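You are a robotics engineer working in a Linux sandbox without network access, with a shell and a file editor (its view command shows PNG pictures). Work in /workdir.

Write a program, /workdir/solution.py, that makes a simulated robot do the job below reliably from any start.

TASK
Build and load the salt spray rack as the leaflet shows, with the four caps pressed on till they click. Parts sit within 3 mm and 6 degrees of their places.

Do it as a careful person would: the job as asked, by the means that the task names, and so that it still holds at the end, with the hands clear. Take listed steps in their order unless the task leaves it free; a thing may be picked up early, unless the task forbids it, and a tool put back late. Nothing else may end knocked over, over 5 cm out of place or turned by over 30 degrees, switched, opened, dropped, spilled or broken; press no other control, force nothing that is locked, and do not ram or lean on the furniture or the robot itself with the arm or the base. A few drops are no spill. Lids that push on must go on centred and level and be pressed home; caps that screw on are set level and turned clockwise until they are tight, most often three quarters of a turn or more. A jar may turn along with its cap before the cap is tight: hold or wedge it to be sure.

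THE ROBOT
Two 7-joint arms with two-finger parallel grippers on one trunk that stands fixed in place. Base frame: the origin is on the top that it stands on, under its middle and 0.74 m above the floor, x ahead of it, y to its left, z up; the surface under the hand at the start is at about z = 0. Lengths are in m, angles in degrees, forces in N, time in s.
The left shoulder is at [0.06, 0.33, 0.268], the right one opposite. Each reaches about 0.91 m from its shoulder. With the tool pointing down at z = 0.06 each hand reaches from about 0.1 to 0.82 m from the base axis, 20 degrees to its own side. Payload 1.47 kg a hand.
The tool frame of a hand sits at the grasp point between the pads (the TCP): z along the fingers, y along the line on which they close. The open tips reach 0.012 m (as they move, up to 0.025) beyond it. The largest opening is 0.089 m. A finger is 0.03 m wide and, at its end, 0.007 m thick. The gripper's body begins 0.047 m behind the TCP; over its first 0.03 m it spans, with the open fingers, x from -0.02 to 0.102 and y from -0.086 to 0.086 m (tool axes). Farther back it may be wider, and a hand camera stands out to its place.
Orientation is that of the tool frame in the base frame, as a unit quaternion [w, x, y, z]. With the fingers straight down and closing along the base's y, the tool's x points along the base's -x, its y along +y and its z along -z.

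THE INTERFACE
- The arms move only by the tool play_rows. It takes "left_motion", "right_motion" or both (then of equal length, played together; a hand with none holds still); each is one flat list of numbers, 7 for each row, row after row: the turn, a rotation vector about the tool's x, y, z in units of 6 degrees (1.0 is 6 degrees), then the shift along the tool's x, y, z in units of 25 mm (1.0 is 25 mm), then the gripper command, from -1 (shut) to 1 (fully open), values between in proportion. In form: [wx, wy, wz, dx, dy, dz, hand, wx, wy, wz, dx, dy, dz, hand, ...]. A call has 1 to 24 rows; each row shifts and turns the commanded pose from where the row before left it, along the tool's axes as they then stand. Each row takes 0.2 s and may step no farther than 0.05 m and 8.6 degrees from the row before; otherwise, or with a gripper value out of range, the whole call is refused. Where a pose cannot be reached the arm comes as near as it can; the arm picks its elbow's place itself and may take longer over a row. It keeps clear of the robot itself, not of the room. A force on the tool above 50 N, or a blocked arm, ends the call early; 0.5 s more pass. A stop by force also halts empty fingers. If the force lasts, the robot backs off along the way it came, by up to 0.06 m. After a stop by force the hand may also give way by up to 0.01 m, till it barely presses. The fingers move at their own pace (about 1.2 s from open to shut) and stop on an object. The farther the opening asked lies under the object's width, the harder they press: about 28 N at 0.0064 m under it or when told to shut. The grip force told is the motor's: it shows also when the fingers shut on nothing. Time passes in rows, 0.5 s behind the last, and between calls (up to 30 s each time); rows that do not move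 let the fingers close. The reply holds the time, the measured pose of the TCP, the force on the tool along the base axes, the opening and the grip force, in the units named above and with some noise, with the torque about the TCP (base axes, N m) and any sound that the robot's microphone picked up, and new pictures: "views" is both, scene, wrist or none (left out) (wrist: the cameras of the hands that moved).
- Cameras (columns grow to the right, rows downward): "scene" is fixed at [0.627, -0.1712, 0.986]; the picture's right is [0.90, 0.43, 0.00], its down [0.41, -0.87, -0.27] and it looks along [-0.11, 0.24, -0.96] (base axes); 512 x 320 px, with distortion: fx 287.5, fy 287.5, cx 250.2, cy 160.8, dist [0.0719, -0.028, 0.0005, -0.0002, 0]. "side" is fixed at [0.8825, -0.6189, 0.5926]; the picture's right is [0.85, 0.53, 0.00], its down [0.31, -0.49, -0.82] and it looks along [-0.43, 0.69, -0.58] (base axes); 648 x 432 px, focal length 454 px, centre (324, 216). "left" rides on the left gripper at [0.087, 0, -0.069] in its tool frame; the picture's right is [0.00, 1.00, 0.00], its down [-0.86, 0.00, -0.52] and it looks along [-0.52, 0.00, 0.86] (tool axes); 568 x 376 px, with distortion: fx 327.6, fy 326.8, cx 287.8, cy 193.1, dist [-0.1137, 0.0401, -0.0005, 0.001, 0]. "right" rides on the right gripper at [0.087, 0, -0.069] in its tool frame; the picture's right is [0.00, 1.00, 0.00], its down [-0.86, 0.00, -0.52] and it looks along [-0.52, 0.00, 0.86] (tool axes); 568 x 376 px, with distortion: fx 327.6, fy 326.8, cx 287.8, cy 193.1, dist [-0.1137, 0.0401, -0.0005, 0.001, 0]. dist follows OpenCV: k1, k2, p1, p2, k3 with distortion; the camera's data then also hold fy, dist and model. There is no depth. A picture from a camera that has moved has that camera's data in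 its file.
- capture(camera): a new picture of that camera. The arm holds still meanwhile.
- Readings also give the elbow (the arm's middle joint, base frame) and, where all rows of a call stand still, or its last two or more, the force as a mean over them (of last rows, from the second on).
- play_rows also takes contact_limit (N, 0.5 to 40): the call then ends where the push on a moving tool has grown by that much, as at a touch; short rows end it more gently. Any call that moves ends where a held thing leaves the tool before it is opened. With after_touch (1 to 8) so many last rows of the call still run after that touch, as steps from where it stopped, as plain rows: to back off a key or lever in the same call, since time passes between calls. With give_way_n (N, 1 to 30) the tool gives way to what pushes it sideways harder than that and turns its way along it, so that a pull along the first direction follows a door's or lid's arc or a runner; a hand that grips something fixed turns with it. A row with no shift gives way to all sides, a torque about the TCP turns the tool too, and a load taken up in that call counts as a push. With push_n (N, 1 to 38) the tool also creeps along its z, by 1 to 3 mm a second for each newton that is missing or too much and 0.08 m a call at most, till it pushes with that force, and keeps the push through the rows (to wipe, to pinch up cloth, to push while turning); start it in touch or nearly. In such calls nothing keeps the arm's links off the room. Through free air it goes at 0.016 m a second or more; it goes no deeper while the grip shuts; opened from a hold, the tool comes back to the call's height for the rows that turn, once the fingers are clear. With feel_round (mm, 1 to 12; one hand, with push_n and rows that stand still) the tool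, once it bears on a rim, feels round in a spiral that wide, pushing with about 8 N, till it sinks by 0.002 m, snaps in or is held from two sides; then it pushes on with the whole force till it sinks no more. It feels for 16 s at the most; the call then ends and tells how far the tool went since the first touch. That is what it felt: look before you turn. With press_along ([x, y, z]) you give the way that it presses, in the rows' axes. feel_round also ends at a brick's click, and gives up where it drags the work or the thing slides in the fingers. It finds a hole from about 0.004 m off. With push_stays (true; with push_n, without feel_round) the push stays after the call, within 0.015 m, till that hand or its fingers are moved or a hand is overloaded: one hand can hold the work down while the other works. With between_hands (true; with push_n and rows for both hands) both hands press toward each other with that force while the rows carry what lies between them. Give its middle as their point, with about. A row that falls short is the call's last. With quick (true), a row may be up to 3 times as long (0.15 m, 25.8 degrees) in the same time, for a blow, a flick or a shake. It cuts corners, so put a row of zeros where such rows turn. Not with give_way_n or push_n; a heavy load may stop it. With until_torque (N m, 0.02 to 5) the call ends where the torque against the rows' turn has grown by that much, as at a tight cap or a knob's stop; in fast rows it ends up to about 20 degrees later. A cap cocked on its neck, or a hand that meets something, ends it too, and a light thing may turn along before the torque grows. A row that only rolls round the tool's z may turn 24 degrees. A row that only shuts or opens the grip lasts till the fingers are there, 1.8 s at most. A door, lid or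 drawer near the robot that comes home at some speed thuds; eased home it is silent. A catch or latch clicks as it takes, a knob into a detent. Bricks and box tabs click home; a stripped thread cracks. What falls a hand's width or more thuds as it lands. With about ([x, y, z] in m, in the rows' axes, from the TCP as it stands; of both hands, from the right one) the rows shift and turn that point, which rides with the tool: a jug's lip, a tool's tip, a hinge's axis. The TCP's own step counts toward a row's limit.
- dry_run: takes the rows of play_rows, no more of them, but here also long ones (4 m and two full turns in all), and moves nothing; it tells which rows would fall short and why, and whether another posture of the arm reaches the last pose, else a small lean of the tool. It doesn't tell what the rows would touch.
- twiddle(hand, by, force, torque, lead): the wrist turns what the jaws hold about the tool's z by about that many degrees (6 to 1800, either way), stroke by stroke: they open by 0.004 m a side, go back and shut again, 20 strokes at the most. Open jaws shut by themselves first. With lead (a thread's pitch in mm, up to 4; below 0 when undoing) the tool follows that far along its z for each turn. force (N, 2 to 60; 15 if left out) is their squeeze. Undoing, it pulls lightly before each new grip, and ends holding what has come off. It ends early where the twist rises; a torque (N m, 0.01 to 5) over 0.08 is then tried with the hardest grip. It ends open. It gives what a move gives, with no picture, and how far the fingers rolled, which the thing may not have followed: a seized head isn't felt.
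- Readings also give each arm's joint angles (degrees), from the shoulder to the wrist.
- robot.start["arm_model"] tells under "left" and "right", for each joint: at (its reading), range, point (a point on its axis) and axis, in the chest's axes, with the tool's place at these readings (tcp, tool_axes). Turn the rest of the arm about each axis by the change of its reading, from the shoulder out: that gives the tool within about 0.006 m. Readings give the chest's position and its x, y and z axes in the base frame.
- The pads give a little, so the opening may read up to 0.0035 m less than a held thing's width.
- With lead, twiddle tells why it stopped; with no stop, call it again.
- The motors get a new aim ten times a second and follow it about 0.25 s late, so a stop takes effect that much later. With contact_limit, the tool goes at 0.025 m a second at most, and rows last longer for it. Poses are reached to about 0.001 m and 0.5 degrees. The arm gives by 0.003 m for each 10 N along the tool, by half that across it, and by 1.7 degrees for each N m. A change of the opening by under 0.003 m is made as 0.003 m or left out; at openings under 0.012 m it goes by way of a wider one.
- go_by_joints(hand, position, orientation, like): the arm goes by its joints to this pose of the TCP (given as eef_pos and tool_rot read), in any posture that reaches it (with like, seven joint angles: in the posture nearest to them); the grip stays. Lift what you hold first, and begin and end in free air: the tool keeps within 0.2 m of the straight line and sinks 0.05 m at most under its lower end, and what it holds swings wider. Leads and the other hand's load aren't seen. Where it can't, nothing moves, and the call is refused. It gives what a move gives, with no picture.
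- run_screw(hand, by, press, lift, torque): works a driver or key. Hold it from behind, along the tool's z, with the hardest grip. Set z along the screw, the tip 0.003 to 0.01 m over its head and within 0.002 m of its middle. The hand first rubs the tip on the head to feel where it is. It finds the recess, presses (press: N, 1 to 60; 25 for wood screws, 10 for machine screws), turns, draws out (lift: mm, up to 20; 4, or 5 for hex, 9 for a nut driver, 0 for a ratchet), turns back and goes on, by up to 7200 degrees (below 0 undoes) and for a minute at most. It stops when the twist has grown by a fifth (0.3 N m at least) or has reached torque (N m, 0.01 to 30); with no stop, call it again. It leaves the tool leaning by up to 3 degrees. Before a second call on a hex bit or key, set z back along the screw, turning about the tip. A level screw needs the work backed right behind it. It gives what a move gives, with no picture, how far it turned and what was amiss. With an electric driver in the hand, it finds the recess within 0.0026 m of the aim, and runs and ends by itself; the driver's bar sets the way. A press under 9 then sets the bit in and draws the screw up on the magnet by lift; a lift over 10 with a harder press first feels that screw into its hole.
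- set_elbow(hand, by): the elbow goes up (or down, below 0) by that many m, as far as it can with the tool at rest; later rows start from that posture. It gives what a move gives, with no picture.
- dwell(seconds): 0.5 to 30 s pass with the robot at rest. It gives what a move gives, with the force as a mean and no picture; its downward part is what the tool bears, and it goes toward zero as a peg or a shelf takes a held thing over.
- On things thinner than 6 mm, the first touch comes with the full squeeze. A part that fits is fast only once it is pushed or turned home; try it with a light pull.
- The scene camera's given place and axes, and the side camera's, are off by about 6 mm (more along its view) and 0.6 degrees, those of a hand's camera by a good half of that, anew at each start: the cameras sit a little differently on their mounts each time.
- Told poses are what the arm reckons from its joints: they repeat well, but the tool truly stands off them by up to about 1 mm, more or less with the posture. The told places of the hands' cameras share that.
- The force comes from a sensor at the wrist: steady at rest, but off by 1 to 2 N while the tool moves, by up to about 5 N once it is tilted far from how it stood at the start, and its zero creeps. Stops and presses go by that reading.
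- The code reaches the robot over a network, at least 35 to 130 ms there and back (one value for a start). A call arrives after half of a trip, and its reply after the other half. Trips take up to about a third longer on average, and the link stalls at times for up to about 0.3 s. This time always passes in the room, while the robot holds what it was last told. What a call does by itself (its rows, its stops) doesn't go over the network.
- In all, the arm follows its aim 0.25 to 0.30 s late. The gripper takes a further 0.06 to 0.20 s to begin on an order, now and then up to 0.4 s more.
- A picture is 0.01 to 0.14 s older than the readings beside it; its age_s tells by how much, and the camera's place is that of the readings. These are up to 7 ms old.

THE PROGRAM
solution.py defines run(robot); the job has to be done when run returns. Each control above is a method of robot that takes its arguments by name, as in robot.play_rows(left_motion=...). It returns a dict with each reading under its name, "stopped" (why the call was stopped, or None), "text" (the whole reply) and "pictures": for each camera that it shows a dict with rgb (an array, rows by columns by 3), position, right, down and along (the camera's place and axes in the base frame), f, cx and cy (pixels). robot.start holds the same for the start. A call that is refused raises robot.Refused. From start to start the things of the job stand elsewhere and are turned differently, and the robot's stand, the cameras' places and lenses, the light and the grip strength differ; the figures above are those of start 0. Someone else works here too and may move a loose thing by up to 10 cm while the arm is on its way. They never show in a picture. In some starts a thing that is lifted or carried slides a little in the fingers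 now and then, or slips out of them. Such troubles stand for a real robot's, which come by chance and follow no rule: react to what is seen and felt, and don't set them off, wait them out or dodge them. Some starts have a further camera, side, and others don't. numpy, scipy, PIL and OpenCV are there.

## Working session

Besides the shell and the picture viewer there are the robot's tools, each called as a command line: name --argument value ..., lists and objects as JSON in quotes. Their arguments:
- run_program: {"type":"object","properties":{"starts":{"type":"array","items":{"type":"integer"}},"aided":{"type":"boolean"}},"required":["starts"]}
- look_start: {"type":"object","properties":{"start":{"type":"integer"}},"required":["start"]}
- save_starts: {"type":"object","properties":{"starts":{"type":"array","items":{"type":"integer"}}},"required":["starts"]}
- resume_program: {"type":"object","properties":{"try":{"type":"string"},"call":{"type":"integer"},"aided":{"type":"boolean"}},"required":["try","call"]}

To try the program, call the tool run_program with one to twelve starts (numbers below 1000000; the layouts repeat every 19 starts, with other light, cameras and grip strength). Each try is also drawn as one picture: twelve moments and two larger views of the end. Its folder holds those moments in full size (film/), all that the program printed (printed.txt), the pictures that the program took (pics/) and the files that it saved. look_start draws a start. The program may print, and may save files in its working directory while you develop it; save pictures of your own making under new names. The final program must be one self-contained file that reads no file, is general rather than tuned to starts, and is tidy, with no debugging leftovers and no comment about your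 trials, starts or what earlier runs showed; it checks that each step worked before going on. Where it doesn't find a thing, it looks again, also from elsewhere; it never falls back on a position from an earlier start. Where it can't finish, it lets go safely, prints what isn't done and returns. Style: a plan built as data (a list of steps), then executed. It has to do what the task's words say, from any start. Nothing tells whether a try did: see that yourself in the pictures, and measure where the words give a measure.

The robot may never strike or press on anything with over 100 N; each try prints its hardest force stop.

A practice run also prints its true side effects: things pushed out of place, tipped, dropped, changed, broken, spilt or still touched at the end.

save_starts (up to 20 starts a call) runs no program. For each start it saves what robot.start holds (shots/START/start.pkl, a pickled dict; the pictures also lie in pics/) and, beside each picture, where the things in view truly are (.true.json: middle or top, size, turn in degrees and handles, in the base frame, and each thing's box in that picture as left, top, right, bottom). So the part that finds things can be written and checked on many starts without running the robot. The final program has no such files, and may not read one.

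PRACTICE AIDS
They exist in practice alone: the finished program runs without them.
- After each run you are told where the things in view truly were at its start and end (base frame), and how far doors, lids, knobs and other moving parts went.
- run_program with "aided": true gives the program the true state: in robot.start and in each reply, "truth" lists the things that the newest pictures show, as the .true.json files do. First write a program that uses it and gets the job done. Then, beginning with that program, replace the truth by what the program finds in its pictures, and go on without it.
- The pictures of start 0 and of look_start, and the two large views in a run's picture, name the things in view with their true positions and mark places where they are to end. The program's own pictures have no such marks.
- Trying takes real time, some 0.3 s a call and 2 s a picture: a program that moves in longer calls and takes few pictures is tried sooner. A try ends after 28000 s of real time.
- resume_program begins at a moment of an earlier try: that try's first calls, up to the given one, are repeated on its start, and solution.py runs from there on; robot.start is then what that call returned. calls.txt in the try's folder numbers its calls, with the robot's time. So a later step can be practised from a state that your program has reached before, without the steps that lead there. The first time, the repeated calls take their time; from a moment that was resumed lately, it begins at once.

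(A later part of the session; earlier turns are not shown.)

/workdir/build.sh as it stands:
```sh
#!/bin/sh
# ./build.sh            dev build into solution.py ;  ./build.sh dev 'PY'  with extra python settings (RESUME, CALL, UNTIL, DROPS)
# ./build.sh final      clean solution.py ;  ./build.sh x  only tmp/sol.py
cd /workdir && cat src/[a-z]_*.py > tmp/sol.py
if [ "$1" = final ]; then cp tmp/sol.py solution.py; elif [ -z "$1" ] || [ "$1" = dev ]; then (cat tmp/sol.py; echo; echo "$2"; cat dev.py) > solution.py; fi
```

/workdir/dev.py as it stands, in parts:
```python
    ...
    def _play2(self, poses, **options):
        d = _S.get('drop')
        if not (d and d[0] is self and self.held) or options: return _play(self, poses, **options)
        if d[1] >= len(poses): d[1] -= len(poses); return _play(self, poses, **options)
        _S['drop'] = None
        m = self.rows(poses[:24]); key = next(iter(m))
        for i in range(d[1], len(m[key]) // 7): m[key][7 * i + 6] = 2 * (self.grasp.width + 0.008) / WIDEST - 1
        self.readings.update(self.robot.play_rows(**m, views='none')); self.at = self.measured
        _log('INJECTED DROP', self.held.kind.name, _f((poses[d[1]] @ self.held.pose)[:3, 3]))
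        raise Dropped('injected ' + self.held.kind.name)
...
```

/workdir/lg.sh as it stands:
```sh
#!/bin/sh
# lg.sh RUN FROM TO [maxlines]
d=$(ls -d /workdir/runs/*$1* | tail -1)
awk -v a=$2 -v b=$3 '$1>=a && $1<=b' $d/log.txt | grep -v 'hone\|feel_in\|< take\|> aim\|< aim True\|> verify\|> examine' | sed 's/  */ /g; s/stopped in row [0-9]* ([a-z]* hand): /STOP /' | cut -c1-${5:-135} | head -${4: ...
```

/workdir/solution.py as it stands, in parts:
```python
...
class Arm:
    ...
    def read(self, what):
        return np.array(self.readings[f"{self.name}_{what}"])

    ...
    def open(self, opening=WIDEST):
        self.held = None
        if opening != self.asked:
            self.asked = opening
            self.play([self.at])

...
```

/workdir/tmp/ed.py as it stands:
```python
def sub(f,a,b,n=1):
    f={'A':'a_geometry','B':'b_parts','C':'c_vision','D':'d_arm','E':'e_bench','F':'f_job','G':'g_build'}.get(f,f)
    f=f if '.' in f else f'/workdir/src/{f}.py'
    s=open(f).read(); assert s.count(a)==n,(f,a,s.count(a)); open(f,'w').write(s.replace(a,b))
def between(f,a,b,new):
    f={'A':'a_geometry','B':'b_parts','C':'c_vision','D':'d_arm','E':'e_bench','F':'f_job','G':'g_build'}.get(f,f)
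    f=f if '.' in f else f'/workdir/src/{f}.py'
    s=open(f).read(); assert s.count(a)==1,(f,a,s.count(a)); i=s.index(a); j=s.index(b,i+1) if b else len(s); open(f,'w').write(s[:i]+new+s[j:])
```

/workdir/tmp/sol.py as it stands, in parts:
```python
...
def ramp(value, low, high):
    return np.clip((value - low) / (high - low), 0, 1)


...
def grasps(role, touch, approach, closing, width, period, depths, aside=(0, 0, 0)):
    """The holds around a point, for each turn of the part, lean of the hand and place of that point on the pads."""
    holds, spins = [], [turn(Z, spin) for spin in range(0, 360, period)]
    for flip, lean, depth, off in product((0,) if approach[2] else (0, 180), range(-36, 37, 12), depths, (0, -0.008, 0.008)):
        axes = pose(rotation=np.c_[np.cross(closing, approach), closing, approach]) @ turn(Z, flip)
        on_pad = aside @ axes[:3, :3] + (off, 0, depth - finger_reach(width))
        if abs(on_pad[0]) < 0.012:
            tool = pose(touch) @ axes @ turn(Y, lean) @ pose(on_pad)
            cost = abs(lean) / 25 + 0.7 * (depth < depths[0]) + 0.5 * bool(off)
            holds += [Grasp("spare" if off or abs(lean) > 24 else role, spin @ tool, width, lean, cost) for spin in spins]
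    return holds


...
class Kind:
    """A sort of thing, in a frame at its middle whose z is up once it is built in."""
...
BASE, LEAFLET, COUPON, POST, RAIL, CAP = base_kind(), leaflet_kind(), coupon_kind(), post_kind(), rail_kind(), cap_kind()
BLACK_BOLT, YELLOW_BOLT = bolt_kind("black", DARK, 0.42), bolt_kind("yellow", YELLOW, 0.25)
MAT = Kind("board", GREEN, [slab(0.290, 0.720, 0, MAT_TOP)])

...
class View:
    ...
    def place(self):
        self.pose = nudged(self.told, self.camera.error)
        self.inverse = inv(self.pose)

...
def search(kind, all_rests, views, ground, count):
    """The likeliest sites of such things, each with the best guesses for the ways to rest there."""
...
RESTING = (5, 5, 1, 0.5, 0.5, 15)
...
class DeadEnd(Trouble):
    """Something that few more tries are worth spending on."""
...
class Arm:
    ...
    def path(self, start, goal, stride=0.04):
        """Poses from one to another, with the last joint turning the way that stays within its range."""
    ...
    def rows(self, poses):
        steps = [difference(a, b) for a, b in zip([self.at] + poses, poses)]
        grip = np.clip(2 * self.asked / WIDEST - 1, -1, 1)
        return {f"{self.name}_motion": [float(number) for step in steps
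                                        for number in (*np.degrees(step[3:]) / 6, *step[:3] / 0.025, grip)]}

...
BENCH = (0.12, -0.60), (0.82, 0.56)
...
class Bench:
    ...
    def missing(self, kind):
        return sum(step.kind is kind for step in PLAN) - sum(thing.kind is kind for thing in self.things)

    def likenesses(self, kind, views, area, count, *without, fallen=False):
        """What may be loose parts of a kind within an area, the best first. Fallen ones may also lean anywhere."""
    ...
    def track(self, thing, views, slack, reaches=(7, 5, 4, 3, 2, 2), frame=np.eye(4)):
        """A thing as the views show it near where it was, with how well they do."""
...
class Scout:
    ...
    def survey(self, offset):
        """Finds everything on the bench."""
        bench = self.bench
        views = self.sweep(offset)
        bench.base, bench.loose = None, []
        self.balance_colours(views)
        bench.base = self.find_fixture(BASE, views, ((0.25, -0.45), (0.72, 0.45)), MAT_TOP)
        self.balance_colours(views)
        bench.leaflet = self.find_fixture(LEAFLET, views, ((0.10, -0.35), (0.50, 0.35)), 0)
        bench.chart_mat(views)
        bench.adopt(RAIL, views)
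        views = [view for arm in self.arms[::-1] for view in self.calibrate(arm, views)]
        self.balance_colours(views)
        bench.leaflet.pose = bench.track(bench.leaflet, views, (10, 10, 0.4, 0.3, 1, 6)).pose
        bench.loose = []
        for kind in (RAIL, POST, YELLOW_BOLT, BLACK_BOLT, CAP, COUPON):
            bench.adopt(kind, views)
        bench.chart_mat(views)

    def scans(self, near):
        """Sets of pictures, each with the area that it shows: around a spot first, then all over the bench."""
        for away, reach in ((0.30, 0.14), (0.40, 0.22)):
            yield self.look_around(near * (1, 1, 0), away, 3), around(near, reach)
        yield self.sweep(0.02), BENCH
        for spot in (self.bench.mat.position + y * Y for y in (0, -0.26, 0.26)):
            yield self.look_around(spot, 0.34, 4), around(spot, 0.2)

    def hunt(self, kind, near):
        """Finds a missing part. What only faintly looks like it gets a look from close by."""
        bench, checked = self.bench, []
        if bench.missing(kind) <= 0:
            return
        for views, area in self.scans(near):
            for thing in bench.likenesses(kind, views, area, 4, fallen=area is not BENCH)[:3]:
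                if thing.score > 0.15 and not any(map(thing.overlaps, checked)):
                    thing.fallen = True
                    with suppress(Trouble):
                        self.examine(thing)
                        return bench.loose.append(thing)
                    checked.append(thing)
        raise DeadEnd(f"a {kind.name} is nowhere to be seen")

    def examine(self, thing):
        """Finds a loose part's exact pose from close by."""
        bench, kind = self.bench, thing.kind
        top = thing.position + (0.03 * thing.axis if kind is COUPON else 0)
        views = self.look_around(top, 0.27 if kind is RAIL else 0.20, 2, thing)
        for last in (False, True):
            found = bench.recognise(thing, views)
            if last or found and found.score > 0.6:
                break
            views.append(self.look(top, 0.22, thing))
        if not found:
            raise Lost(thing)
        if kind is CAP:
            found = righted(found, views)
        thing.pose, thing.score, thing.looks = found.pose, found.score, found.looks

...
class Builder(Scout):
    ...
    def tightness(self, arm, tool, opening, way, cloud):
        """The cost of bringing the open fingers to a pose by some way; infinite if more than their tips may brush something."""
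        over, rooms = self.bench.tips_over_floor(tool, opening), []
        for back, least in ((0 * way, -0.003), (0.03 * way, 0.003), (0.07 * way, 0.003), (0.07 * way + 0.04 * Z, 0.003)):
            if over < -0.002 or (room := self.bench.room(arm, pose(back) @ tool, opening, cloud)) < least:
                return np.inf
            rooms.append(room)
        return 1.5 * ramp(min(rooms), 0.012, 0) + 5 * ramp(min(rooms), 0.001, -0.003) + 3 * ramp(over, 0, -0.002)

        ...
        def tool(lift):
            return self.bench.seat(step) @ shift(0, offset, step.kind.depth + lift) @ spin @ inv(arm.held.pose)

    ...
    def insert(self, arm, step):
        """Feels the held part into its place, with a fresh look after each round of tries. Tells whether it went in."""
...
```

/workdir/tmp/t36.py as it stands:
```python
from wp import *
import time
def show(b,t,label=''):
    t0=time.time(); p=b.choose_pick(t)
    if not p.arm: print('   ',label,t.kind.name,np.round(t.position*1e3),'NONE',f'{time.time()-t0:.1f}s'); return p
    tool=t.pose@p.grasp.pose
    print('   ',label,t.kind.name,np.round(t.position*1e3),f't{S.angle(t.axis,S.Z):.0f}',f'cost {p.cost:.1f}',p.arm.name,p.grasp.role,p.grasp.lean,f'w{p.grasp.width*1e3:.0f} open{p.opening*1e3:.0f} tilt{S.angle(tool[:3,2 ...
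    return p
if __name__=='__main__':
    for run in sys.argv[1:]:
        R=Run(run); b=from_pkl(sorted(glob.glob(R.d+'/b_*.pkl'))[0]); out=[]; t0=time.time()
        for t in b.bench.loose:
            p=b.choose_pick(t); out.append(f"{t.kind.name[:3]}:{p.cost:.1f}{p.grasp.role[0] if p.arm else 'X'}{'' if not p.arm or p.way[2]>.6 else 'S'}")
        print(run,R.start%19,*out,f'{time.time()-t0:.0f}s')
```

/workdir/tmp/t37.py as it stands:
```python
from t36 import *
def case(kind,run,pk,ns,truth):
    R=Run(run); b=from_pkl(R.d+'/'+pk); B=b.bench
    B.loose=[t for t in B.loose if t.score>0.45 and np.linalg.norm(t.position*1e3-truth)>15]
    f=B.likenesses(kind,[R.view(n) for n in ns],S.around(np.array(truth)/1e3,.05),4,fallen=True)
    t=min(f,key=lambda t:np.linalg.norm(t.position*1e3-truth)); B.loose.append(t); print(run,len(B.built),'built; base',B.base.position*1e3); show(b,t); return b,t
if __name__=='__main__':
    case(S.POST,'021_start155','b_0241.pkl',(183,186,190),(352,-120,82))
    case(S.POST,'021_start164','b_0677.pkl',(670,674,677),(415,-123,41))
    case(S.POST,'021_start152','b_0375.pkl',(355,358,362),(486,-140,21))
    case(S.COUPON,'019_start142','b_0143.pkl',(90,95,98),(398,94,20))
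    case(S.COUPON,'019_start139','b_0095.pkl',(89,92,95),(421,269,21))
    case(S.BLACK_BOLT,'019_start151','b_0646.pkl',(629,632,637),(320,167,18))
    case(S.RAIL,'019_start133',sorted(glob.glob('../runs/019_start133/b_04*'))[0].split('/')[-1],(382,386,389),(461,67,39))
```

```bash
cd /workdir && python - <<'E'
import sys; sys.path.insert(0,'tmp')
from ed import *
sub('B','''            cost = abs(lean) / 25 + 0.7 * (depth < depths[0]) + 0.5 * bool(off)
''','''            cost = abs(lean) / 25 + 0.7 * (depth < depths[0]) + 0.5 * bool(off) + 2 * (role == "foot" and tool[2, 2] < -0.1)
''')
sub('B','''MAT = Kind("board"''','''PARTS = RAIL, POST, YELLOW_BOLT, BLACK_BOLT, CAP, COUPON
MAT = Kind("board"''')
sub('F','for kind in (RAIL, POST, YELLOW_BOLT, BLACK_BOLT, CAP, COUPON):','for kind in PARTS:')
between('F','    def hunt(','    def examine(','''    def confirm(self, thing):
        """Tells whether a look from close by shows a part at or near its place."""
        with suppress(Trouble):
            self.examine(thing)
            return True
        return False

    def hunt(self, kind, near):
        """Finds the missing parts of a kind, and on the way those that were knocked off their places around a spot."""
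        bench, checked = self.bench, []
        if bench.missing(kind) <= 0:
            return
        neighbours = [thing for thing in bench.loose if norm((thing.position - near)[:2]) < 0.15]
        for views, area in self.scans(near):
            while neighbours:
                if bench.track(thing := neighbours.pop(), views, RESTING).score < 0.45 and not self.confirm(thing):
                    bench.loose.remove(thing)
            for sought in filter(bench.missing, PARTS):
                for thing in bench.likenesses(sought, views, area, 4, fallen=area is not BENCH)[:3]:
                    if bench.missing(sought) > 0 and thing.score > 0.15 and not any(map(thing.overlaps, checked + bench.loose)):
                        thing.fallen = True
                        (bench.loose if self.confirm(thing) else checked).append(thing)
            if bench.missing(kind) <= 0:
                return
        raise DeadEnd(f"a {kind.name} is nowhere to be seen")

''')
sub('G','((0 * way, -0.003), (0.03','((0 * way, -0.006), (0.03')
sub('G','if over < -0.002 or','if over < -0.004 or')
sub('G','5 * ramp(min(rooms), 0.001, -0.003) + 3 * ramp(over, 0, -0.002)','9 * ramp(min(rooms), 0.001, -0.006) + 7 * ramp(over, 0, -0.004)')
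sub('dev.py',"m = self.rows(poses[:24]); key","m = self.rows(poses[:min(24, d[1] + 3)]); key")
E
./build.sh x; cd tmp; OMP_NUM_THREADS=1 python t37.py; cd ..; ./lg.sh 025_start183 300 345 14 230 | grep -v "sight\|set_elbow\|carry_rack\|  \. "; ./lg.sh 025_start183 706 800 30 230 | grep -v "sight\|set_elbow\|carry_rack\|  \. "
```

```text
021_start155 2 built; base [389.9 -50.   22. ]
     post [ 351. -120.   82.] t0 cost 0.9 right top 0 w22 open38 tilt0 [ 0. -0.  1.] 0.6s
021_start164 3 built; base [490.8 -49.9  22. ]
     post [ 415. -123.   41.] t121 cost 9.0 right spare -24 w22 open38 tilt17 [-0.   0.3  1. ] 7.3s
021_start152 2 built; base [439.6   0.6  22. ]
     post [ 486. -139.   21.] t90 cost 7.8 right spare 0 w12 open28 tilt0 [-0. -0.  1.] 2.0s
019_start142 0 built; base [390.6 -50.4  22. ]
     coupon [398.  93.  22.] t92 cost 8.0 left spare 12 w70 open86 tilt7 [0. 0. 1.] 0.5s
019_start139 0 built; base [440.2   0.1  22. ]
     coupon [421. 268.  21.] t73 cost 8.4 left foot 24 w50 open66 tilt7 [0. 0. 1.] 0.4s
019_start151 11 built; base [390.3 -49.5  22. ]
     black bolt [321. 169.  15.] t94 cost 9.2 left spare 0 w16 open32 tilt4 [0. 0. 1.] 3.9s
019_start133 6 built; base [440.3  -3.   22. ]
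     rail [461.  66.  39.] t0 cost 9.0 right spare -12 w34 open50 tilt12 [0. 0. 1.] 3.3s
 304 likenesses [v297, v300, v304] [post[448.4 -48.1 115.3] t76 s0.23, post[545.4 172. 69.4] t24 s0.11] TRUTH [ 504. -154. 45.] t90
 316 !! examine the post is not where it was
 326 likenesses [v319, v322, v326] [post[ 504.4 -154.7 45. ] t90 s0.98, post[445.1 233.1 18.9] t90 s0.39, post[604.5 163.9 21.9] t90 s0.19] TRUTH [ 504. -154. 45.] t90
 333 < examine post[ 504.2 -153.8 45.4] t90 s0.93
 333 > hunt post [534.3 45.9 176.9]
 333 > inspect
 333 > find_rack
 344 track base [v336, v341, v344] d[-0.3 0.1 0. ] r[-0. -0. -0.1] s0.63
 344 < find_rack [v336, v341, v344] 
 706 . l [445.4 -95.3 211.8] F [-0.9, -0.2, -0.2] w 0.032 thud 
 706 INJECTED DROP black bolt [449.4 103.1 162.9]
 706 !! insert injected black bolt
 706 > mend injected black bolt
 715 > find_rack
 725 track rail [v718, v721, v725] d[ 0.4 -0.9 0.6] r[ 0. -0. 0.2] s0.92
 725 < find_rack [v718, v721, v725] 
 734 > hunt black bolt [442.6 -96.2 85.2]
 743 likenesses [v737, v740, v743] [black bolt[392.4 39.1 108.2] t124 s0.36, black bolt[359.6 -0.9 118.2] t137 s0.17, black bolt[ 367.3 -133.4 106.5] t131 s0.16] TRUTH [484. 89. 20.] t85
 754 !! examine the black bolt is not where it was
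 765 !! examine the black bolt is not where it was
 774 !! examine the black bolt is not where it was
 784 likenesses [v777, v781, v784] [black bolt[485. 90.1 20. ] t85 s0.84, black bolt[414.1 4. 43.8] t85 s0.09] TRUTH [484. 89. 20.] t85
 797 < examine black bolt[485.5 89. 18.7] t85 s0.74
 797 > hunt black bolt [445.4 -95.4 169.6]
 797 > inspect
 797 > find_rack
```

```bash
cd /workdir && ./build.sh dev "DROPS={0:.3,1:.3,2:.3,3:.3,4:.3,5:.4,6:.4,7:.4,8:.4,9:.4,10:.4,11:.4,12:.4,13:.4,14:.4}; ROWS=(0,12)" && python -c "import ast;ast.parse(open('solution.py').read())"
```

```text
(no output)
```

run_program --starts '[190,192,194,198,203,204]' --aided true

```text
start 190: the program ran to its end; ended at 1126 s after 819 calls; force stops 0; side effects: none; picture: runs/026_start190/film.png
truly, at the start (base frame, m): steel coupon middle [0.395, 0.3, 0.045], turned 90.0 degrees; rack post middle [0.405, -0.18, 0.058], turned 90.0 degrees; rack post middle [0.405, -0.245, 0.058], turned 90.0 degrees; rack post middle [0.475, -0.18, 0.058], turned 90.0 degrees; rack post middle [0.475, -0.245, 0.058], turned 90.0 degrees; hanging rail middle [0.553, 0.0, 0.023], turned 90.0 degrees; yellow zinc specimen bolt middle [0.421, 0.175, 0.04], turned 109.0 degrees; black oxide specimen bolt middle [0.656, 0.204, 0.03], turned -18.0 degrees; hanging rail middle [0.615, 0.0, 0.023], turned 90.0 degrees; yellow zinc specimen bolt middle [0.335, 0.24, 0.03], turned -120.0 degrees; black oxide specimen bolt middle [0.535, 0.302, 0.04], turned 54.0 degrees; post cap middle [0.675, -0.273, 0.009], turned 25.0 degrees; post cap middle [0.627, -0.214, 0.019], turned 8.0 degrees; post cap middle [0.431, -0.318, 0.019], turned 105.0 degrees; post cap middle [0.504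, -0.306, 0.019], turned 44.0 degrees; salt spray rack leaflet middle [0.241, -0.044, 0.133], turned 89.0 degrees
truly, at the end (base frame, m): steel coupon middle [0.44, 0.0, 0.069], turned 90.0 degrees; rack post middle [0.395, -0.095, 0.068], turned 30.0 degrees; rack post middle [0.395, 0.095, 0.068], turned 108.0 degrees; rack post middle [0.485, -0.095, 0.068], turned 33.0 degrees; rack post middle [0.485, 0.095, 0.068], turned -176.0 degrees; hanging rail middle [0.395, 0.0, 0.099], turned 90.0 degrees; yellow zinc specimen bolt middle [0.485, -0.045, 0.084], turned 30.0 degrees; black oxide specimen bolt middle [0.395, -0.045, 0.084], turned -150.0 degrees; hanging rail middle [0.485, 0.0, 0.099], turned 90.0 degrees; yellow zinc specimen bolt middle [0.395, 0.044, 0.084], turned -30.0 degrees; black oxide specimen bolt middle [0.486, 0.045, 0.084], turned -29.0 degrees; post cap middle [0.485, 0.095, 0.113], turned 114.0 degrees; post cap middle [0.485, -0.095, 0.113], turned -80.0 degrees; post cap middle [0.395, -0.095, 0.113], turned 46.0 degrees; post cap middle [0.395, 0.095, 0.113], turned -148.0 degrees; blue t-shirt middle [0.288, -0.472, 0.044], its own corners (two of the hem, then the upper outer ends) [[0.28, -0.378, 0.003], [0.306, -0.482, 0.002], [0.159, -0.391, 0.012], [0.347, -0.403, 0.001]], the middle of its top edge [0.256, -0.582, 0.005], 12% lying open
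The rack is built and loaded.
calls 819 pics 129 t 1125.9 real 1278 ['153:injected post', '599:injected black bolt']

start 192: the program ran to its end; ended at 1399 s after 1011 calls; force stops 0; side effects: none; picture: runs/026_start192/film.png
truly, at the start (base frame, m): steel coupon middle [0.395, 0.3, 0.045], turned 90.0 degrees; rack post middle [0.405, -0.18, 0.058], turned 90.0 degrees; rack post middle [0.405, -0.245, 0.058], turned 90.0 degrees; rack post middle [0.475, -0.18, 0.058], turned 90.0 degrees; rack post middle [0.475, -0.245, 0.058], turned 90.0 degrees; hanging rail middle [0.553, 0.0, 0.023], turned 90.0 degrees; yellow zinc specimen bolt middle [0.475, 0.18, 0.04], turned 90.0 degrees; black oxide specimen bolt middle [0.416, 0.356, 0.04], turned 81.0 degrees; hanging rail middle [0.615, 0.0, 0.023], turned 90.0 degrees; yellow zinc specimen bolt middle [0.336, 0.358, 0.01], turned 4.0 degrees; black oxide specimen bolt middle [0.453, 0.294, 0.04], turned 17.0 degrees; post cap middle [0.666, -0.141, 0.009], turned -77.0 degrees; post cap middle [0.393, -0.304, 0.019], turned 2.0 degrees; post cap middle [0.556, -0.153, 0.019], turned 37.0 degrees; post cap middle [0.674, 0.115, 0.009], turned -149.0 degrees; salt spray rack leaflet middle [0.246, 0.008, 0.133], turned 91.0 degrees
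truly, at the end (base frame, m): steel coupon middle [0.44, 0.0, 0.069], turned -90.0 degrees; rack post middle [0.395, -0.095, 0.068], turned 90.0 degrees; rack post middle [0.395, 0.095, 0.068], turned -120.0 degrees; rack post middle [0.485, 0.095, 0.068], turned 31.0 degrees; rack post middle [0.485, -0.095, 0.068], turned -8.0 degrees; hanging rail middle [0.486, -0.001, 0.099], turned 90.0 degrees; yellow zinc specimen bolt middle [0.396, 0.046, 0.084], turned -150.0 degrees; black oxide specimen bolt middle [0.485, 0.044, 0.084], turned 151.0 degrees; hanging rail middle [0.395, 0.0, 0.099], turned 90.0 degrees; yellow zinc specimen bolt middle [0.486, -0.046, 0.084], turned 90.0 degrees; black oxide specimen bolt middle [0.395, -0.044, 0.084], turned -91.0 degrees; post cap middle [0.485, -0.095, 0.113], turned -75.0 degrees; post cap middle [0.395, -0.095, 0.113], turned -109.0 degrees; post cap middle [0.395, 0.095, 0.113], turned 171.0 degrees; post cap middle [0.485, 0.095, 0.113], turned -28.0 degrees; blue t-shirt middle [0.288, -0.472, 0.044], its own corners (two of the hem, then the upper outer ends) [[0.28, -0.378, 0.003], [0.306, -0.482, 0.002], [0.159, -0.391, 0.012], [0.347, -0.403, 0.001]], the middle of its top edge [0.256, -0.582, 0.005], 12% lying open
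The rack is built and loaded.
calls 1011 pics 161 t 1398.5 real 1539 ['220:injected post', '387:injected rail', '613:injected cap', '886:injected black bolt']

start 194: the program ran to its end; ended at 1626 s after 1183 calls; force stops 1, the hardest at 69 N; side effects: none; picture: runs/026_start194/film.png
truly, at the start (base frame, m): steel coupon middle [0.395, 0.3, 0.045], turned 90.0 degrees; rack post middle [0.405, -0.18, 0.058], turned 90.0 degrees; rack post middle [0.405, -0.245, 0.058], turned 90.0 degrees; rack post middle [0.475, -0.18, 0.058], turned 90.0 degrees; rack post middle [0.475, -0.245, 0.058], turned 90.0 degrees; hanging rail middle [0.553, 0.0, 0.023], turned 90.0 degrees; yellow zinc specimen bolt middle [0.475, 0.18, 0.04], turned 90.0 degrees; black oxide specimen bolt middle [0.396, 0.215, 0.04], turned 146.0 degrees; hanging rail middle [0.615, 0.0, 0.023], turned 90.0 degrees; yellow zinc specimen bolt middle [0.3, 0.273, 0.03], turned -155.0 degrees; black oxide specimen bolt middle [0.657, 0.187, 0.03], turned 35.0 degrees; post cap middle [0.663, -0.3, 0.011], turned -99.0 degrees; post cap middle [0.541, -0.344, 0.019], turned 66.0 degrees; post cap middle [0.42, -0.336, 0.019], turned 103.0 degrees; post cap middle [0.683, -0.09, 0.009], turned 101.0 degrees; rack base middle [0.44, 0.0, 0.029], turned 90.0 degrees
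truly, at the end (base frame, m): steel coupon middle [0.44, 0.0, 0.069], turned -90.0 degrees; rack post middle [0.395, -0.095, 0.068], turned 90.0 degrees; rack post middle [0.395, 0.095, 0.068], turned -133.0 degrees; rack post middle [0.485, -0.095, 0.068], turned 95.0 degrees; rack post middle [0.485, 0.095, 0.068], turned -171.0 degrees; hanging rail middle [0.395, -0.001, 0.099], turned 90.0 degrees; yellow zinc specimen bolt middle [0.485, -0.046, 0.084], turned -90.0 degrees; black oxide specimen bolt middle [0.485, 0.045, 0.084], turned 92.0 degrees; hanging rail middle [0.485, 0.0, 0.099], turned 90.0 degrees; yellow zinc specimen bolt middle [0.396, 0.044, 0.084], turned 30.0 degrees; black oxide specimen bolt middle [0.395, -0.046, 0.084], turned -30.0 degrees; post cap middle [0.485, 0.095, 0.113], turned 139.0 degrees; post cap middle [0.485, -0.095, 0.113], turned 177.0 degrees; post cap middle [0.395, -0.095, 0.113], turned 95.0 degrees; post cap middle [0.395, 0.095, 0.113], turned -114.0 degrees; blue t-shirt middle [0.288, -0.472, 0.044], its own corners (two of the hem, then the upper outer ends) [[0.28, -0.378, 0.003], [0.306, -0.482, 0.002], [0.159, -0.391, 0.012], [0.347, -0.403, 0.001]], the middle of its top edge [0.256, -0.582, 0.005], 12% lying open
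The rack is built and loaded.
calls 1183 pics 182 t 1626.3 real 1776 ['85:injected coupon', '311:injected post', '479:the cap has moved', '494:the cap is not where it was', '539:injected cap', '753:injected cap', '1027:injected yellow bolt']

start 198: the program ran to its end; ended at 1406 s after 918 calls; force stops 0; side effects: none; picture: runs/026_start198/film.png
truly, at the start (base frame, m): steel coupon middle [0.395, 0.25, 0.045], turned 90.0 degrees; rack post middle [0.405, -0.23, 0.058], turned 90.0 degrees; rack post middle [0.405, -0.295, 0.058], turned 90.0 degrees; rack post middle [0.475, -0.23, 0.058], turned 90.0 degrees; rack post middle [0.475, -0.295, 0.058], turned 90.0 degrees; hanging rail middle [0.553, -0.05, 0.023], turned 90.0 degrees; yellow zinc specimen bolt middle [0.475, 0.13, 0.04], turned 90.0 degrees; black oxide specimen bolt middle [0.329, 0.315, 0.03], turned 47.0 degrees; hanging rail middle [0.615, -0.05, 0.023], turned 90.0 degrees; yellow zinc specimen bolt middle [0.376, 0.137, 0.04], turned -105.0 degrees; black oxide specimen bolt middle [0.469, 0.339, 0.01], turned 146.0 degrees; post cap middle [0.617, -0.377, 0.019], turned 68.0 degrees; post cap middle [0.309, -0.296, 0.009], turned 126.0 degrees; post cap middle [0.573, -0.353, 0.019], turned -59.0 degrees; post cap middle [0.516, -0.341, 0.019], turned 92.0 degrees; salt spray rack leaflet middle [0.239, 0.004, 0.133], turned 92.0 degrees
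truly, at the end (base frame, m): steel coupon middle [0.44, -0.05, 0.069], turned -90.0 degrees; rack post middle [0.485, 0.045, 0.068], turned -69.0 degrees; rack post middle [0.485, -0.145, 0.068], turned 112.0 degrees; rack post middle [0.395, -0.145, 0.068], turned 101.0 degrees; rack post middle [0.395, 0.045, 0.068], turned -121.0 degrees; hanging rail middle [0.395, -0.051, 0.099], turned 90.0 degrees; yellow zinc specimen bolt middle [0.486, -0.095, 0.084], turned 86.0 degrees; black oxide specimen bolt middle [0.394, -0.096, 0.084], turned -29.0 degrees; hanging rail middle [0.486, -0.05, 0.099], turned 90.0 degrees; yellow zinc specimen bolt middle [0.395, -0.006, 0.084], turned -150.0 degrees; black oxide specimen bolt middle [0.486, -0.005, 0.084], turned 148.0 degrees; post cap middle [0.485, 0.045, 0.113], turned 75.0 degrees; post cap middle [0.395, -0.145, 0.113], turned 111.0 degrees; post cap middle [0.485, -0.145, 0.113], turned -35.0 degrees; post cap middle [0.395, 0.045, 0.114], turned -89.0 degrees; blue t-shirt middle [0.288, -0.522, 0.044], its own corners (two of the hem, then the upper outer ends) [[0.28, -0.428, 0.003], [0.306, -0.532, 0.002], [0.159, -0.441, 0.012], [0.347, -0.453, 0.001]], the middle of its top edge [0.256, -0.632, 0.005], 12% lying open
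The rack is built and loaded.
calls 918 pics 151 t 1406.4 real 1680 ['124:injected post', '270:the fingers did not get hold of the post', '296:the fingers did not get hold of the post', '317:the fingers did not get hold of the post', '333:there is no way to the post', '664:the black bolt left the fingers', '796:injected yellow bolt']

start 203: the program ran to its end; ended at 1619 s after 1145 calls; force stops 0; side effects: none; picture: runs/026_start203/film.png
truly, at the start (base frame, m): steel coupon middle [0.445, 0.2, 0.045], turned 90.0 degrees; rack post middle [0.455, -0.28, 0.058], turned 90.0 degrees; rack post middle [0.455, -0.345, 0.058], turned 90.0 degrees; rack post middle [0.525, -0.28, 0.058], turned 90.0 degrees; rack post middle [0.525, -0.345, 0.058], turned 90.0 degrees; hanging rail middle [0.603, -0.1, 0.023], turned 90.0 degrees; yellow zinc specimen bolt middle [0.525, 0.08, 0.04], turned 90.0 degrees; black oxide specimen bolt middle [0.642, 0.164, 0.04], turned 59.0 degrees; hanging rail middle [0.665, -0.1, 0.023], turned 90.0 degrees; yellow zinc specimen bolt middle [0.436, 0.081, 0.04], turned 166.0 degrees; black oxide specimen bolt middle [0.647, 0.23, 0.04], turned -145.0 degrees; post cap middle [0.733, -0.329, 0.009], turned 32.0 degrees; post cap middle [0.379, -0.366, 0.011], turned 89.0 degrees; post cap middle [0.451, -0.436, 0.019], turned 80.0 degrees; post cap middle [0.652, -0.427, 0.019], turned 109.0 degrees; salt spray rack leaflet middle [0.279, -0.113, 0.133], turned 92.0 degrees
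truly, at the end (base frame, m): steel coupon middle [0.488, -0.099, 0.069], turned -90.0 degrees; rack post middle [0.445, -0.195, 0.068], turned -8.0 degrees; rack post middle [0.445, -0.005, 0.068], turned -131.0 degrees; rack post middle [0.535, -0.005, 0.068], turned 151.0 degrees; rack post middle [0.535, -0.195, 0.068], turned -139.0 degrees; hanging rail middle [0.445, -0.101, 0.099], turned 90.0 degrees; yellow zinc specimen bolt middle [0.518, -0.128, 0.044], turned -43.0 degrees; black oxide specimen bolt middle [0.642, 0.164, 0.04], turned 59.0 degrees; hanging rail middle [0.536, -0.1, 0.099], turned 90.0 degrees; yellow zinc specimen bolt middle [0.445, -0.056, 0.084], turned 89.0 degrees; black oxide specimen bolt middle [0.446, -0.145, 0.084], turned 149.0 degrees; post cap middle [0.535, -0.195, 0.113], turned 25.0 degrees; post cap middle [0.535, -0.005, 0.113], turned 36.0 degrees; post cap middle [0.445, -0.195, 0.113], turned 88.0 degrees; post cap middle [0.445, -0.005, 0.113], turned -64.0 degrees; blue t-shirt middle [0.338, -0.572, 0.044], its own corners (two of the hem, then the upper outer ends) [[0.33, -0.478, 0.003], [0.356, -0.582, 0.002], [0.209, -0.491, 0.012], [0.397, -0.503, 0.001]], the middle of its top edge [0.306, -0.682, 0.005], 12% lying open
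Not done (there is no room to take the yellow bolt): yellow bolt into the far rail; black bolt into the far rail
calls 1145 pics 192 t 1619.2 real 1812 ['85:injected coupon', '233:injected post', '361:injected post', '527:injected rail', '725:injected cap', '970:injected yellow bolt', '1066:injected yellow bolt', '1129:there is no room to take the yellow bolt', '1136:there is no room to take the yellow bolt', '1143:there is no room to take the yellow bolt']

start 204: the program ran to its end; ended at 1128 s after 715 calls; force stops 0; side effects: none; picture: runs/026_start204/film.png
truly, at the start (base frame, m): steel coupon middle [0.445, 0.25, 0.045], turned 90.0 degrees; rack post middle [0.455, -0.23, 0.058], turned 90.0 degrees; rack post middle [0.455, -0.295, 0.058], turned 90.0 degrees; rack post middle [0.525, -0.23, 0.058], turned 90.0 degrees; rack post middle [0.525, -0.295, 0.058], turned 90.0 degrees; hanging rail middle [0.603, -0.05, 0.023], turned 90.0 degrees; yellow zinc specimen bolt middle [0.484, 0.107, 0.04], turned 159.0 degrees; black oxide specimen bolt middle [0.442, 0.332, 0.03], turned -167.0 degrees; hanging rail middle [0.665, -0.05, 0.023], turned 90.0 degrees; yellow zinc specimen bolt middle [0.715, -0.024, 0.03], turned 70.0 degrees; black oxide specimen bolt middle [0.431, 0.143, 0.04], turned -66.0 degrees; post cap middle [0.51, -0.363, 0.019], turned -34.0 degrees; post cap middle [0.721, -0.178, 0.009], turned -17.0 degrees; post cap middle [0.614, -0.378, 0.019], turned -130.0 degrees; post cap middle [0.633, -0.324, 0.019], turned 158.0 degrees; salt spray rack leaflet middle [0.277, -0.021, 0.133], turned 88.0 degrees
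truly, at the end (base frame, m): steel coupon middle [0.492, -0.05, 0.069], turned -90.0 degrees; rack post middle [0.535, 0.045, 0.068], turned 144.0 degrees; rack post middle [0.445, -0.145, 0.068], turned 101.0 degrees; rack post middle [0.445, 0.045, 0.068], turned -124.0 degrees; rack post middle [0.535, -0.145, 0.068], turned 111.0 degrees; hanging rail middle [0.446, -0.05, 0.099], turned 90.0 degrees; yellow zinc specimen bolt middle [0.484, 0.107, 0.04], turned 159.0 degrees; black oxide specimen bolt middle [0.442, 0.332, 0.03], turned -167.0 degrees; hanging rail middle [0.535, -0.05, 0.099], turned 90.0 degrees; yellow zinc specimen bolt middle [0.715, -0.024, 0.03], turned 70.0 degrees; black oxide specimen bolt middle [0.431, 0.143, 0.04], turned -66.0 degrees; post cap middle [0.445, -0.145, 0.113], turned -33.0 degrees; post cap middle [0.535, -0.145, 0.113], turned -30.0 degrees; post cap middle [0.481, -0.096, 0.043], turned -77.0 degrees; post cap middle [0.445, 0.045, 0.113], turned -22.0 degrees; blue t-shirt middle [0.338, -0.522, 0.044], its own corners (two of the hem, then the upper outer ends) [[0.33, -0.428, 0.003], [0.356, -0.532, 0.002], [0.209, -0.441, 0.012], [0.397, -0.453, 0.001]], the middle of its top edge [0.306, -0.632, 0.005], 12% lying open
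Not done (there is no room to take the cap): far left cap pressed on; black bolt into the near rail; yellow bolt into the near rail; yellow bolt into the far rail; black bolt into the far rail
calls 715 pics 124 t 1128.2 real 1530 ['126:injected post', '361:injected rail', '566:injected cap', '698:there is no room to take the cap', '706:there is no room to take the cap', '713:there is no room to take the cap']
```

```bash
cd /workdir && grep -n "near left cap" runs/026_start198/log.txt | head -4; awk '/attempt near left cap/{f=1} /attempt far right cap/{f=0} f' runs/026_start198/log.txt | cut -c1-170 | head -70; echo; grep -n -B12 -A8 "above 50\|STOP.*50" runs/026_start194/log.txt | cut -c1-170 | head -40
```

```text
302: 491  > attempt near left cap pressed on
312: 513   > insert right near left cap pressed on
313: 517    > aim right near left cap pressed on
317: 518    > feel_in right near left cap pressed on P[0. 0. 0.] 0
 491  > attempt near left cap pressed on
 491   > examine cap[ 515.9 -341.6   18.9] t0 s1.00
 500   < examine  cap[ 516.1 -341.2   18.5] t1 s1.00
 500   > take cap[ 516.1 -341.2   18.5] t1 s1.00
 500    choose_pick 0.5 right top/0 c0.0 w22 open38 way[-0. -0.  1.]
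 505    track cap [v505] d[-0.1  0.4  0.1] r[-0.   0.   1.1] s0.97
 509    hone [-0.1 -0.   0.2] [ 0.2  0.5 -0.1]
 510      . r [ 515.6 -340.7   42. ] F [0.0, 0.3, 0.9] w 0.0383  
 512    close_on True right top/0 w21.5 F27.3 off[ 0.2 -0.2 -0.2] tw54
 513   < take right 
 513   > insert right near left cap pressed on
 517    > aim right near left cap pressed on
 518     track cap [v518] d[-0.1 -0.2 -0.1] r[0.  0.4 0. ] s1.00
 518     carry_rack base[439.6 -50.   22. ] t0 s0.44 by [-0.6  0.1  0. ] yaw -0.18
 518    < aim True 
 518    > feel_in right near left cap pressed on P[0. 0. 0.] 0
 519       . r [394.9  44.7 153.5] F [0.2, -0.1, 0.3] w 0.0215  
 523     hone [ 0.  -0.3  0. ] [ 0.1  0.1 -0.2]
 523     > lower right near left cap pressed on
 524        . r [395.5  45.7 137.7] F [-0.3, 0.0, 1.6] w 0.0215  stopped in row 10 (right hand): the force on the t
 524      > press right 17
 526         . r [395.8  46.7 137.6] F [-1.1, -1.4, 10.9] w 0.0215  
 527         . r [396.1  46.6 137.4] F [-1.4, -1.0, 15.2] w 0.0215  
 528         . r [395.8  46.2 137.4] F [-1.2, -0.3, 17.0] w 0.0215  
 529         . r [396.   46.3 137.3] F [-1.3, -0.3, 18.6] w 0.0215  
 530     < lower True 
 530    < feel_in True 
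 530   < insert True 
 533   > verify near left cap pressed on [v533]
 533    sight near left cap pressed on [v533] cap[395.6  44.3 112.8] t0 s0.93 off [ 0.8 -0.9  0.3]
 533  > attempt near left cap pressed on
 533   > press_home near left cap pressed on
 538    hone [-0.1 -0.2 -0.3] [-0.1  0.1 -0.1]
 539      . r [395.4  44.9 146.7] F [0.0, 0.1, 1.1] w 0.0  stopped in row 8 (right hand): the force on the to
 539    > press right 42
 541       . r [395.9  46.1 146.7] F [-0.8, -0.6, 10.1] w 0.0  
 542       . r [396.4  45.8 146.5] F [-1.4, -0.6, 14.7] w 0.0  
 543       . r [395.9  45.8 146.3] F [-1.1, -1.3, 19.4] w 0.0  
 544       . r [396.   45.4 145.5] F [-1.5, -1.4, 23.0] w 0.0 snap 
 548    > verify near left cap pressed on [v548]
 548     sight near left cap pressed on [v548] cap[395.   45.3 112.7] t0 s0.96 off [0.1 0.2 0.2]
```

```bash
cd /workdir && grep -n "cap" runs/026_start198/log.txt | tail -14 | cut -c1-190; awk '$1>=640 && $1<=740' runs/026_start198/log.txt | grep -v "set_elbow\|hone\|> aim\|< aim" | cut -c1-190 | head -60; grep -n "overload\|above\|limit\|blocked" runs/026_start194/log.txt | head -3 | cut -c1-200;  python - <<'E'
import re
for l in open('/workdir/runs/026_start194/log.txt'):
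    m=re.search(r'F \[(.*?)\]',l)
    if m and max(abs(float(x)) for x in m.group(1).split(','))>30 or 'stopped' in l and 'the force on the t' not in l: print(l[:220].rstrip())
E
```

```text
552: 840    > verify far left cap pressed on [v808, v812, v815]
553: 840     sight far left cap pressed on [v808, v812, v815] cap[485.3  44.6 112.7] t0 s0.96 off [0.6 0.9 0.2]
560: 840  > attempt near right cap pressed on
561: 840   > press_home near right cap pressed on
567: 854    > verify near right cap pressed on [v854]
568: 854     sight near right cap pressed on [v854] cap[ 394.9 -145.7  112.7] t0 s0.95 off [0.4 0.5 0.2]
611: 916   > verify near left cap pressed on [v909, v913, v916]
612: 916    sight near left cap pressed on [v909, v913, v916] cap[395.4  44.3 113.1] t0 s0.94 off [0.9 0.3 0.6]
613: 916   > verify far right cap pressed on [v909, v913, v916]
614: 916    sight far right cap pressed on [v909, v913, v916] cap[ 485.1 -145.5  113.1] t0 s1.00 off [0.7 0.6 0.6]
615: 916   > verify far left cap pressed on [v909, v913, v916]
616: 916    sight far left cap pressed on [v909, v913, v916] cap[485.4  44.6 112.9] t0 s0.97 off [0.8 0.7 0.4]
623: 916   > verify near right cap pressed on [v909, v913, v916]
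624: 916    sight near right cap pressed on [v909, v913, v916] cap[ 394.7 -146.1  112.6] t0 s1.00 off [ 0.2 -0.1  0.1]
 643    > verify far left cap pressed on [v643]
 643     sight far left cap pressed on [v643] cap[485.   44.7 112.7] t0 s0.96 off [ 0.1 -0.5  0.2]
 643  > attempt black bolt into the near rail
 643   > examine black bolt[328.4 314.3  30.6] t0 s0.78
 651   < examine  black bolt[328.3 314.6  30.7] t0 s0.72
 651   > take black bolt[328.3 314.6  30.7] t0 s0.72
 651    choose_pick 0.3 left top/0 c0.0 w24 open40 way[0. 0. 1.]
 656    track black bolt [v656] d[-0.7  0.2 -0.3] r[0.1 0.  0.9] s0.80
 661      . l [327.7 314.   72.2] F [-0.1, 0.7, -0.7] w 0.0403  
 663    close_on True left top/0 w24.1 F27.7 off[-0.2 -0.5  0.4] tw40
 664      . l [328.1 313.9  91.5] F [-0.2, 0.6, -0.8] w 0.0  stopped in row 2 (left hand): the held thing left 
 664   !! take the black bolt left the fingers
 664  > mend the black bolt left the fingers
 665   > hunt black bolt [327.9 314.2  48.5]
 676    track black bolt [v669, v672, v676] d[0.3 0.4 0.2] r[0.  0.  0.5] s0.80
 676    likenesses [v669, v672, v676] [black bolt[330.1 313.8  30.1] t0 s0.91] TRUTH [331. 314.  30.] t0
 676    > examine black bolt[330.1 313.8  30.1] t0 s0.91
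 683    < examine  black bolt[330.1 313.9  30.4] t0 s0.80
 683   > inspect
 683    > find_rack
 695     track rail [v688, v692, v695] d[ 0.1 -0.2  0.6] r[-0.1 -0.   0. ] s0.93
 695     carry_rack base[439.7 -49.9  22. ] t0 s0.44 by [ 0.1 -0.3  0.7] yaw -0.13
 695    < find_rack [v688, v692, v695] 
 695    > verify coupon into the slot [v688, v692, v695]
 695     sight coupon into the slot [v688, v692, v695] coupon[440.7 -51.   69.2] t1 s0.88 off [ 1.  -1.   0.2]
 695    > verify near rail onto its posts [v688, v692, v695]
 695     sight near rail onto its posts [v688, v692, v695] rail[394.7 -49.7  99.9] t0 s0.94 off [-0.   0.1  0.9]
 695    > verify far rail onto its posts [v688, v692, v695]
 695     sight far rail onto its posts [v688, v692, v695] rail[484.7 -50.2  99.8] t1 s0.92 off [ 0.  -0.2  0.8]
 695    > verify near right cap pressed on [v688, v692, v695]
 695     sight near right cap pressed on [v688, v692, v695] cap[ 394.7 -145.2  113.3] t0 s1.00 off [ 0.2 -0.4  0.8]
 695    > verify near left cap pressed on [v688, v692, v695]
 695     sight near left cap pressed on [v688, v692, v695] cap[395.1  45.4 113.1] t0 s0.97 off [0.2 0.3 0.6]
 695    > verify far right cap pressed on [v688, v692, v695]
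 695     sight far right cap pressed on [v688, v692, v695] cap[ 485.2 -145.5  113.4] t0 s0.99 off [ 0.7 -0.5  0.9]
 695    > verify far left cap pressed on [v688, v692, v695]
 695     sight far left cap pressed on [v688, v692, v695] cap[485.3  44.8 113.5] t0 s0.95 off [ 0.4 -0.2  1. ]
 695  > attempt black bolt into the near rail
 695   > examine black bolt[330.1 313.9  30.4] t0 s0.80
 705   < examine  black bolt[330.3 314.   30.3] t0 s0.88
 705   > take black bolt[330.3 314.   30.3] t0 s0.88
 705    choose_pick 0.3 left top/0 c0.0 w24 open40 way[-0. -0.  1.]
 710    track black bolt [v710] d[-1.   0.2 -0.4] r[ 0.1  0.1 -1.3] s0.79
 715      . l [329.  313.9  72.5] F [-0.6, 0.8, -0.7] w 0.04  
 717    close_on True left top/0 w24.1 F28.3 off[ 0.1 -0.5 -0. ] tw38
 718   < take left 
 718   > insert left black bolt into the near rail
 722     track black bolt [v722] d[ 0.1 -0.1  1.7] r[ 0.2 -0.1  0. ] s0.96
 722     carry_rack base[439.1 -49.7  22. ] t0 s0.44 by [-0.6  0.3 -0. ] yaw -0.13
 722    > feel_in left black bolt into the near rail P[0. 0. 0.] 0
 723       . l [396.7 -93.2 185. ] F [-0.5, 0.9, -2.0] w 0.0241  
 727     > lower left black bolt into the near rail
 728        . l [394.3 -94.3 175.5] F [-0.4, 0.5, -1.6] w 0.0241  stopped in row 6 (left hand): the force on the too
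 728     < lower False 
 729       . l [392.8 -94.  129.3] F [1.9, 1.5, 6.1] w 0.0241 pop, pop 
 729     > lower left black bolt into the near rail
 730        . l [393.8 -93.9 128.9] F [-0.5, 1.5, -0.2] w 0.0241  stopped in row 3 (left hand): the force on the too
 730     < lower True 
 730    < feel_in True 
 730   < insert True 
 133      . l [347.6 242.   28.3] F [-11.0, 8.4, 37.9] w 0.054  stopped in row 1 (left hand): the force on the too
 134      . l [347.7 242.   28.3] F [-11.4, 8.3, 38.7] w 0.054
```

```bash
cd /workdir && grep -c "pop" runs/*/log.txt | grep -v ":0"; grep -h -o "w 0\.[0-9]* [a-z][a-z, ]*" runs/0{1[4-9],2}*/log.txt | sed 's/w 0\.[0-9]* //; s/ *stopped.*//' | sort | uniq -c | sort -rn | head -12; awk '$1>=730 && $1<=856' runs/026_start198/log.txt | grep -v "set_elbow\|hone\|> aim\|< aim\|> verify" | cut -c1-170 | grep "cap\|rail\[\|pop\|snap\|thud\|DROP" | head -40; grep -n "^729\|^ *729" runs/026_start198/calls.txt | cut -c1-300; ls runs/026_start198 | grep -v "state\|b_0"
```

```text
runs/026_start198/log.txt:1
    103 snap 
     26 thud 
      3 thud
      1 thud, thud 
      1 pop, pop 
 796     INJECTED DROP yellow bolt [483.8 -95.6 139. ]
 815     sight near rail onto its posts [v808, v812, v815] rail[394.6 -51.2  99.9] t0 s0.97 off [-0.1 -0.1  0.9]
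 815     sight far rail onto its posts [v808, v812, v815] rail[484.8 -50.9  99.7] t1 s0.98 off [0.2 0.2 0.7]
 815     sight near right cap pressed on [v808, v812, v815] cap[ 395.1 -149.   117.9] t0 s0.68 off [ 0.5 -2.9  5.4]
 821     sight near right cap pressed on [v818, v821] cap[ 395.5 -146.8  122.2] t0 s0.76 off [ 0.9 -0.7  9.7]
 840     sight near right cap pressed on [v834, v837, v840] cap[ 395.1 -148.7  118.4] t1 s0.58 off [ 0.7 -2.5  5.9]
 840     sight near left cap pressed on [v808, v812, v815] cap[395.5  44.5 114. ] t0 s0.84 off [0.8 0.7 1.5]
 840     sight far right cap pressed on [v808, v812, v815] cap[ 485.  -145.7  112.7] t1 s1.00 off [0.6 0.6 0.2]
 840     sight far left cap pressed on [v808, v812, v815] cap[485.3  44.6 112.7] t0 s0.96 off [0.6 0.9 0.2]
 840  > attempt near right cap pressed on
 840   > press_home near right cap pressed on
 850       . r [ 396.2 -145.3  145.6] F [-1.5, -1.5, 14.9] w 0.0 snap 
 854     sight near right cap pressed on [v854] cap[ 394.9 -145.7  112.7] t0 s0.95 off [0.4 0.5 0.2]
729:729 1157.9 s play_rows
calls.txt
film
film.png
log.txt
pics
printed.txt
solution.py
```

```bash
cd /workdir && cat > tmp/t42.py <<'E'
import re,glob,collections
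import numpy as np
cnt=collections.Counter()
def P(l): return np.array(re.search(r'\[(.*?)\]',l).group(1).split(),float)
for f in sorted(glob.glob('/workdir/runs/0[12]*/log.txt')):
    if int(f.split('/')[-2][:3])<15: continue
    L=open(f).read().split('\n')
    for i,l in enumerate(L):
        if '> feel_in' in l:
            kind=[k for k in ('bolt','cap','post into','rail onto','coupon') if k in l][0]
            seg=[]
            for m in L[i+1:]:
                if '< feel_in' in m or '!!' in m: break
                seg.append(m)
            res=[m.split()[3] for m in seg if '< lower' in m]; cnt[kind,tuple(res)]+=1
            if kind=='bolt' and len(res)>1:
                pts=[m for m in seg if ' . ' in m]
                print(f.split('/')[-2],pts[1].split()[0],pts[1].split()[2],'touch',P(pts[1]),'end-touch',(P(pts[2])-P(pts[1])).round(1),re.search(r'F \[.*?\]',pts[2]).group(0),pts[2].split('w 0.')[1][4:60])
for k in sorted(cnt): print(k,cnt[k])
E
python tmp/t42.py
```

```text
018_start116 685 r touch [485.5 -44.7 173.2] end-touch [  0.    1.4 -43.8] F [0.3, -0.4, 0.4]  stopped in row 2 (right hand): it sank and bears a
018_start119 829 r touch [486.5 -52.7 177.7] end-touch [ -1.3   1.  -48. ] F [0.7, -0.8, 0.7]  stopped in row 2 (right hand): it sank and bears a
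018_start130 524 l touch [ 444.4 -144.6  175.5] end-touch [  0.    1.8 -46.1] F [-0.2, -0.4, 0.8]  stopped in row 2 (left hand): it sank and bears ag
018_start130 558 l touch [444.  -56.6 174.8] end-touch [  1.6   3.4 -45.4] F [-0.1, -0.7, 0.3]  stopped in row 2 (left hand): it sank and bears ag
026_start198 728 l touch [394.3 -94.3 175.5] end-touch [ -1.5   0.3 -46.2] F [1.9, 1.5, 6.1]  pop, pop 
('bolt', ()) 2
('bolt', ('False', 'True')) 5
('bolt', ('True',)) 87
('cap', ()) 3
('cap', ('False', 'False')) 1
('cap', ('False', 'True')) 4
('cap', ('True',)) 92
('coupon', ()) 3
('coupon', ('False',)) 34
('coupon', ('True',)) 32
('post into', ()) 3
('post into', ('False', 'True')) 41
('post into', ('True',)) 78
('rail onto', ()) 2
('rail onto', ('True',)) 48
```

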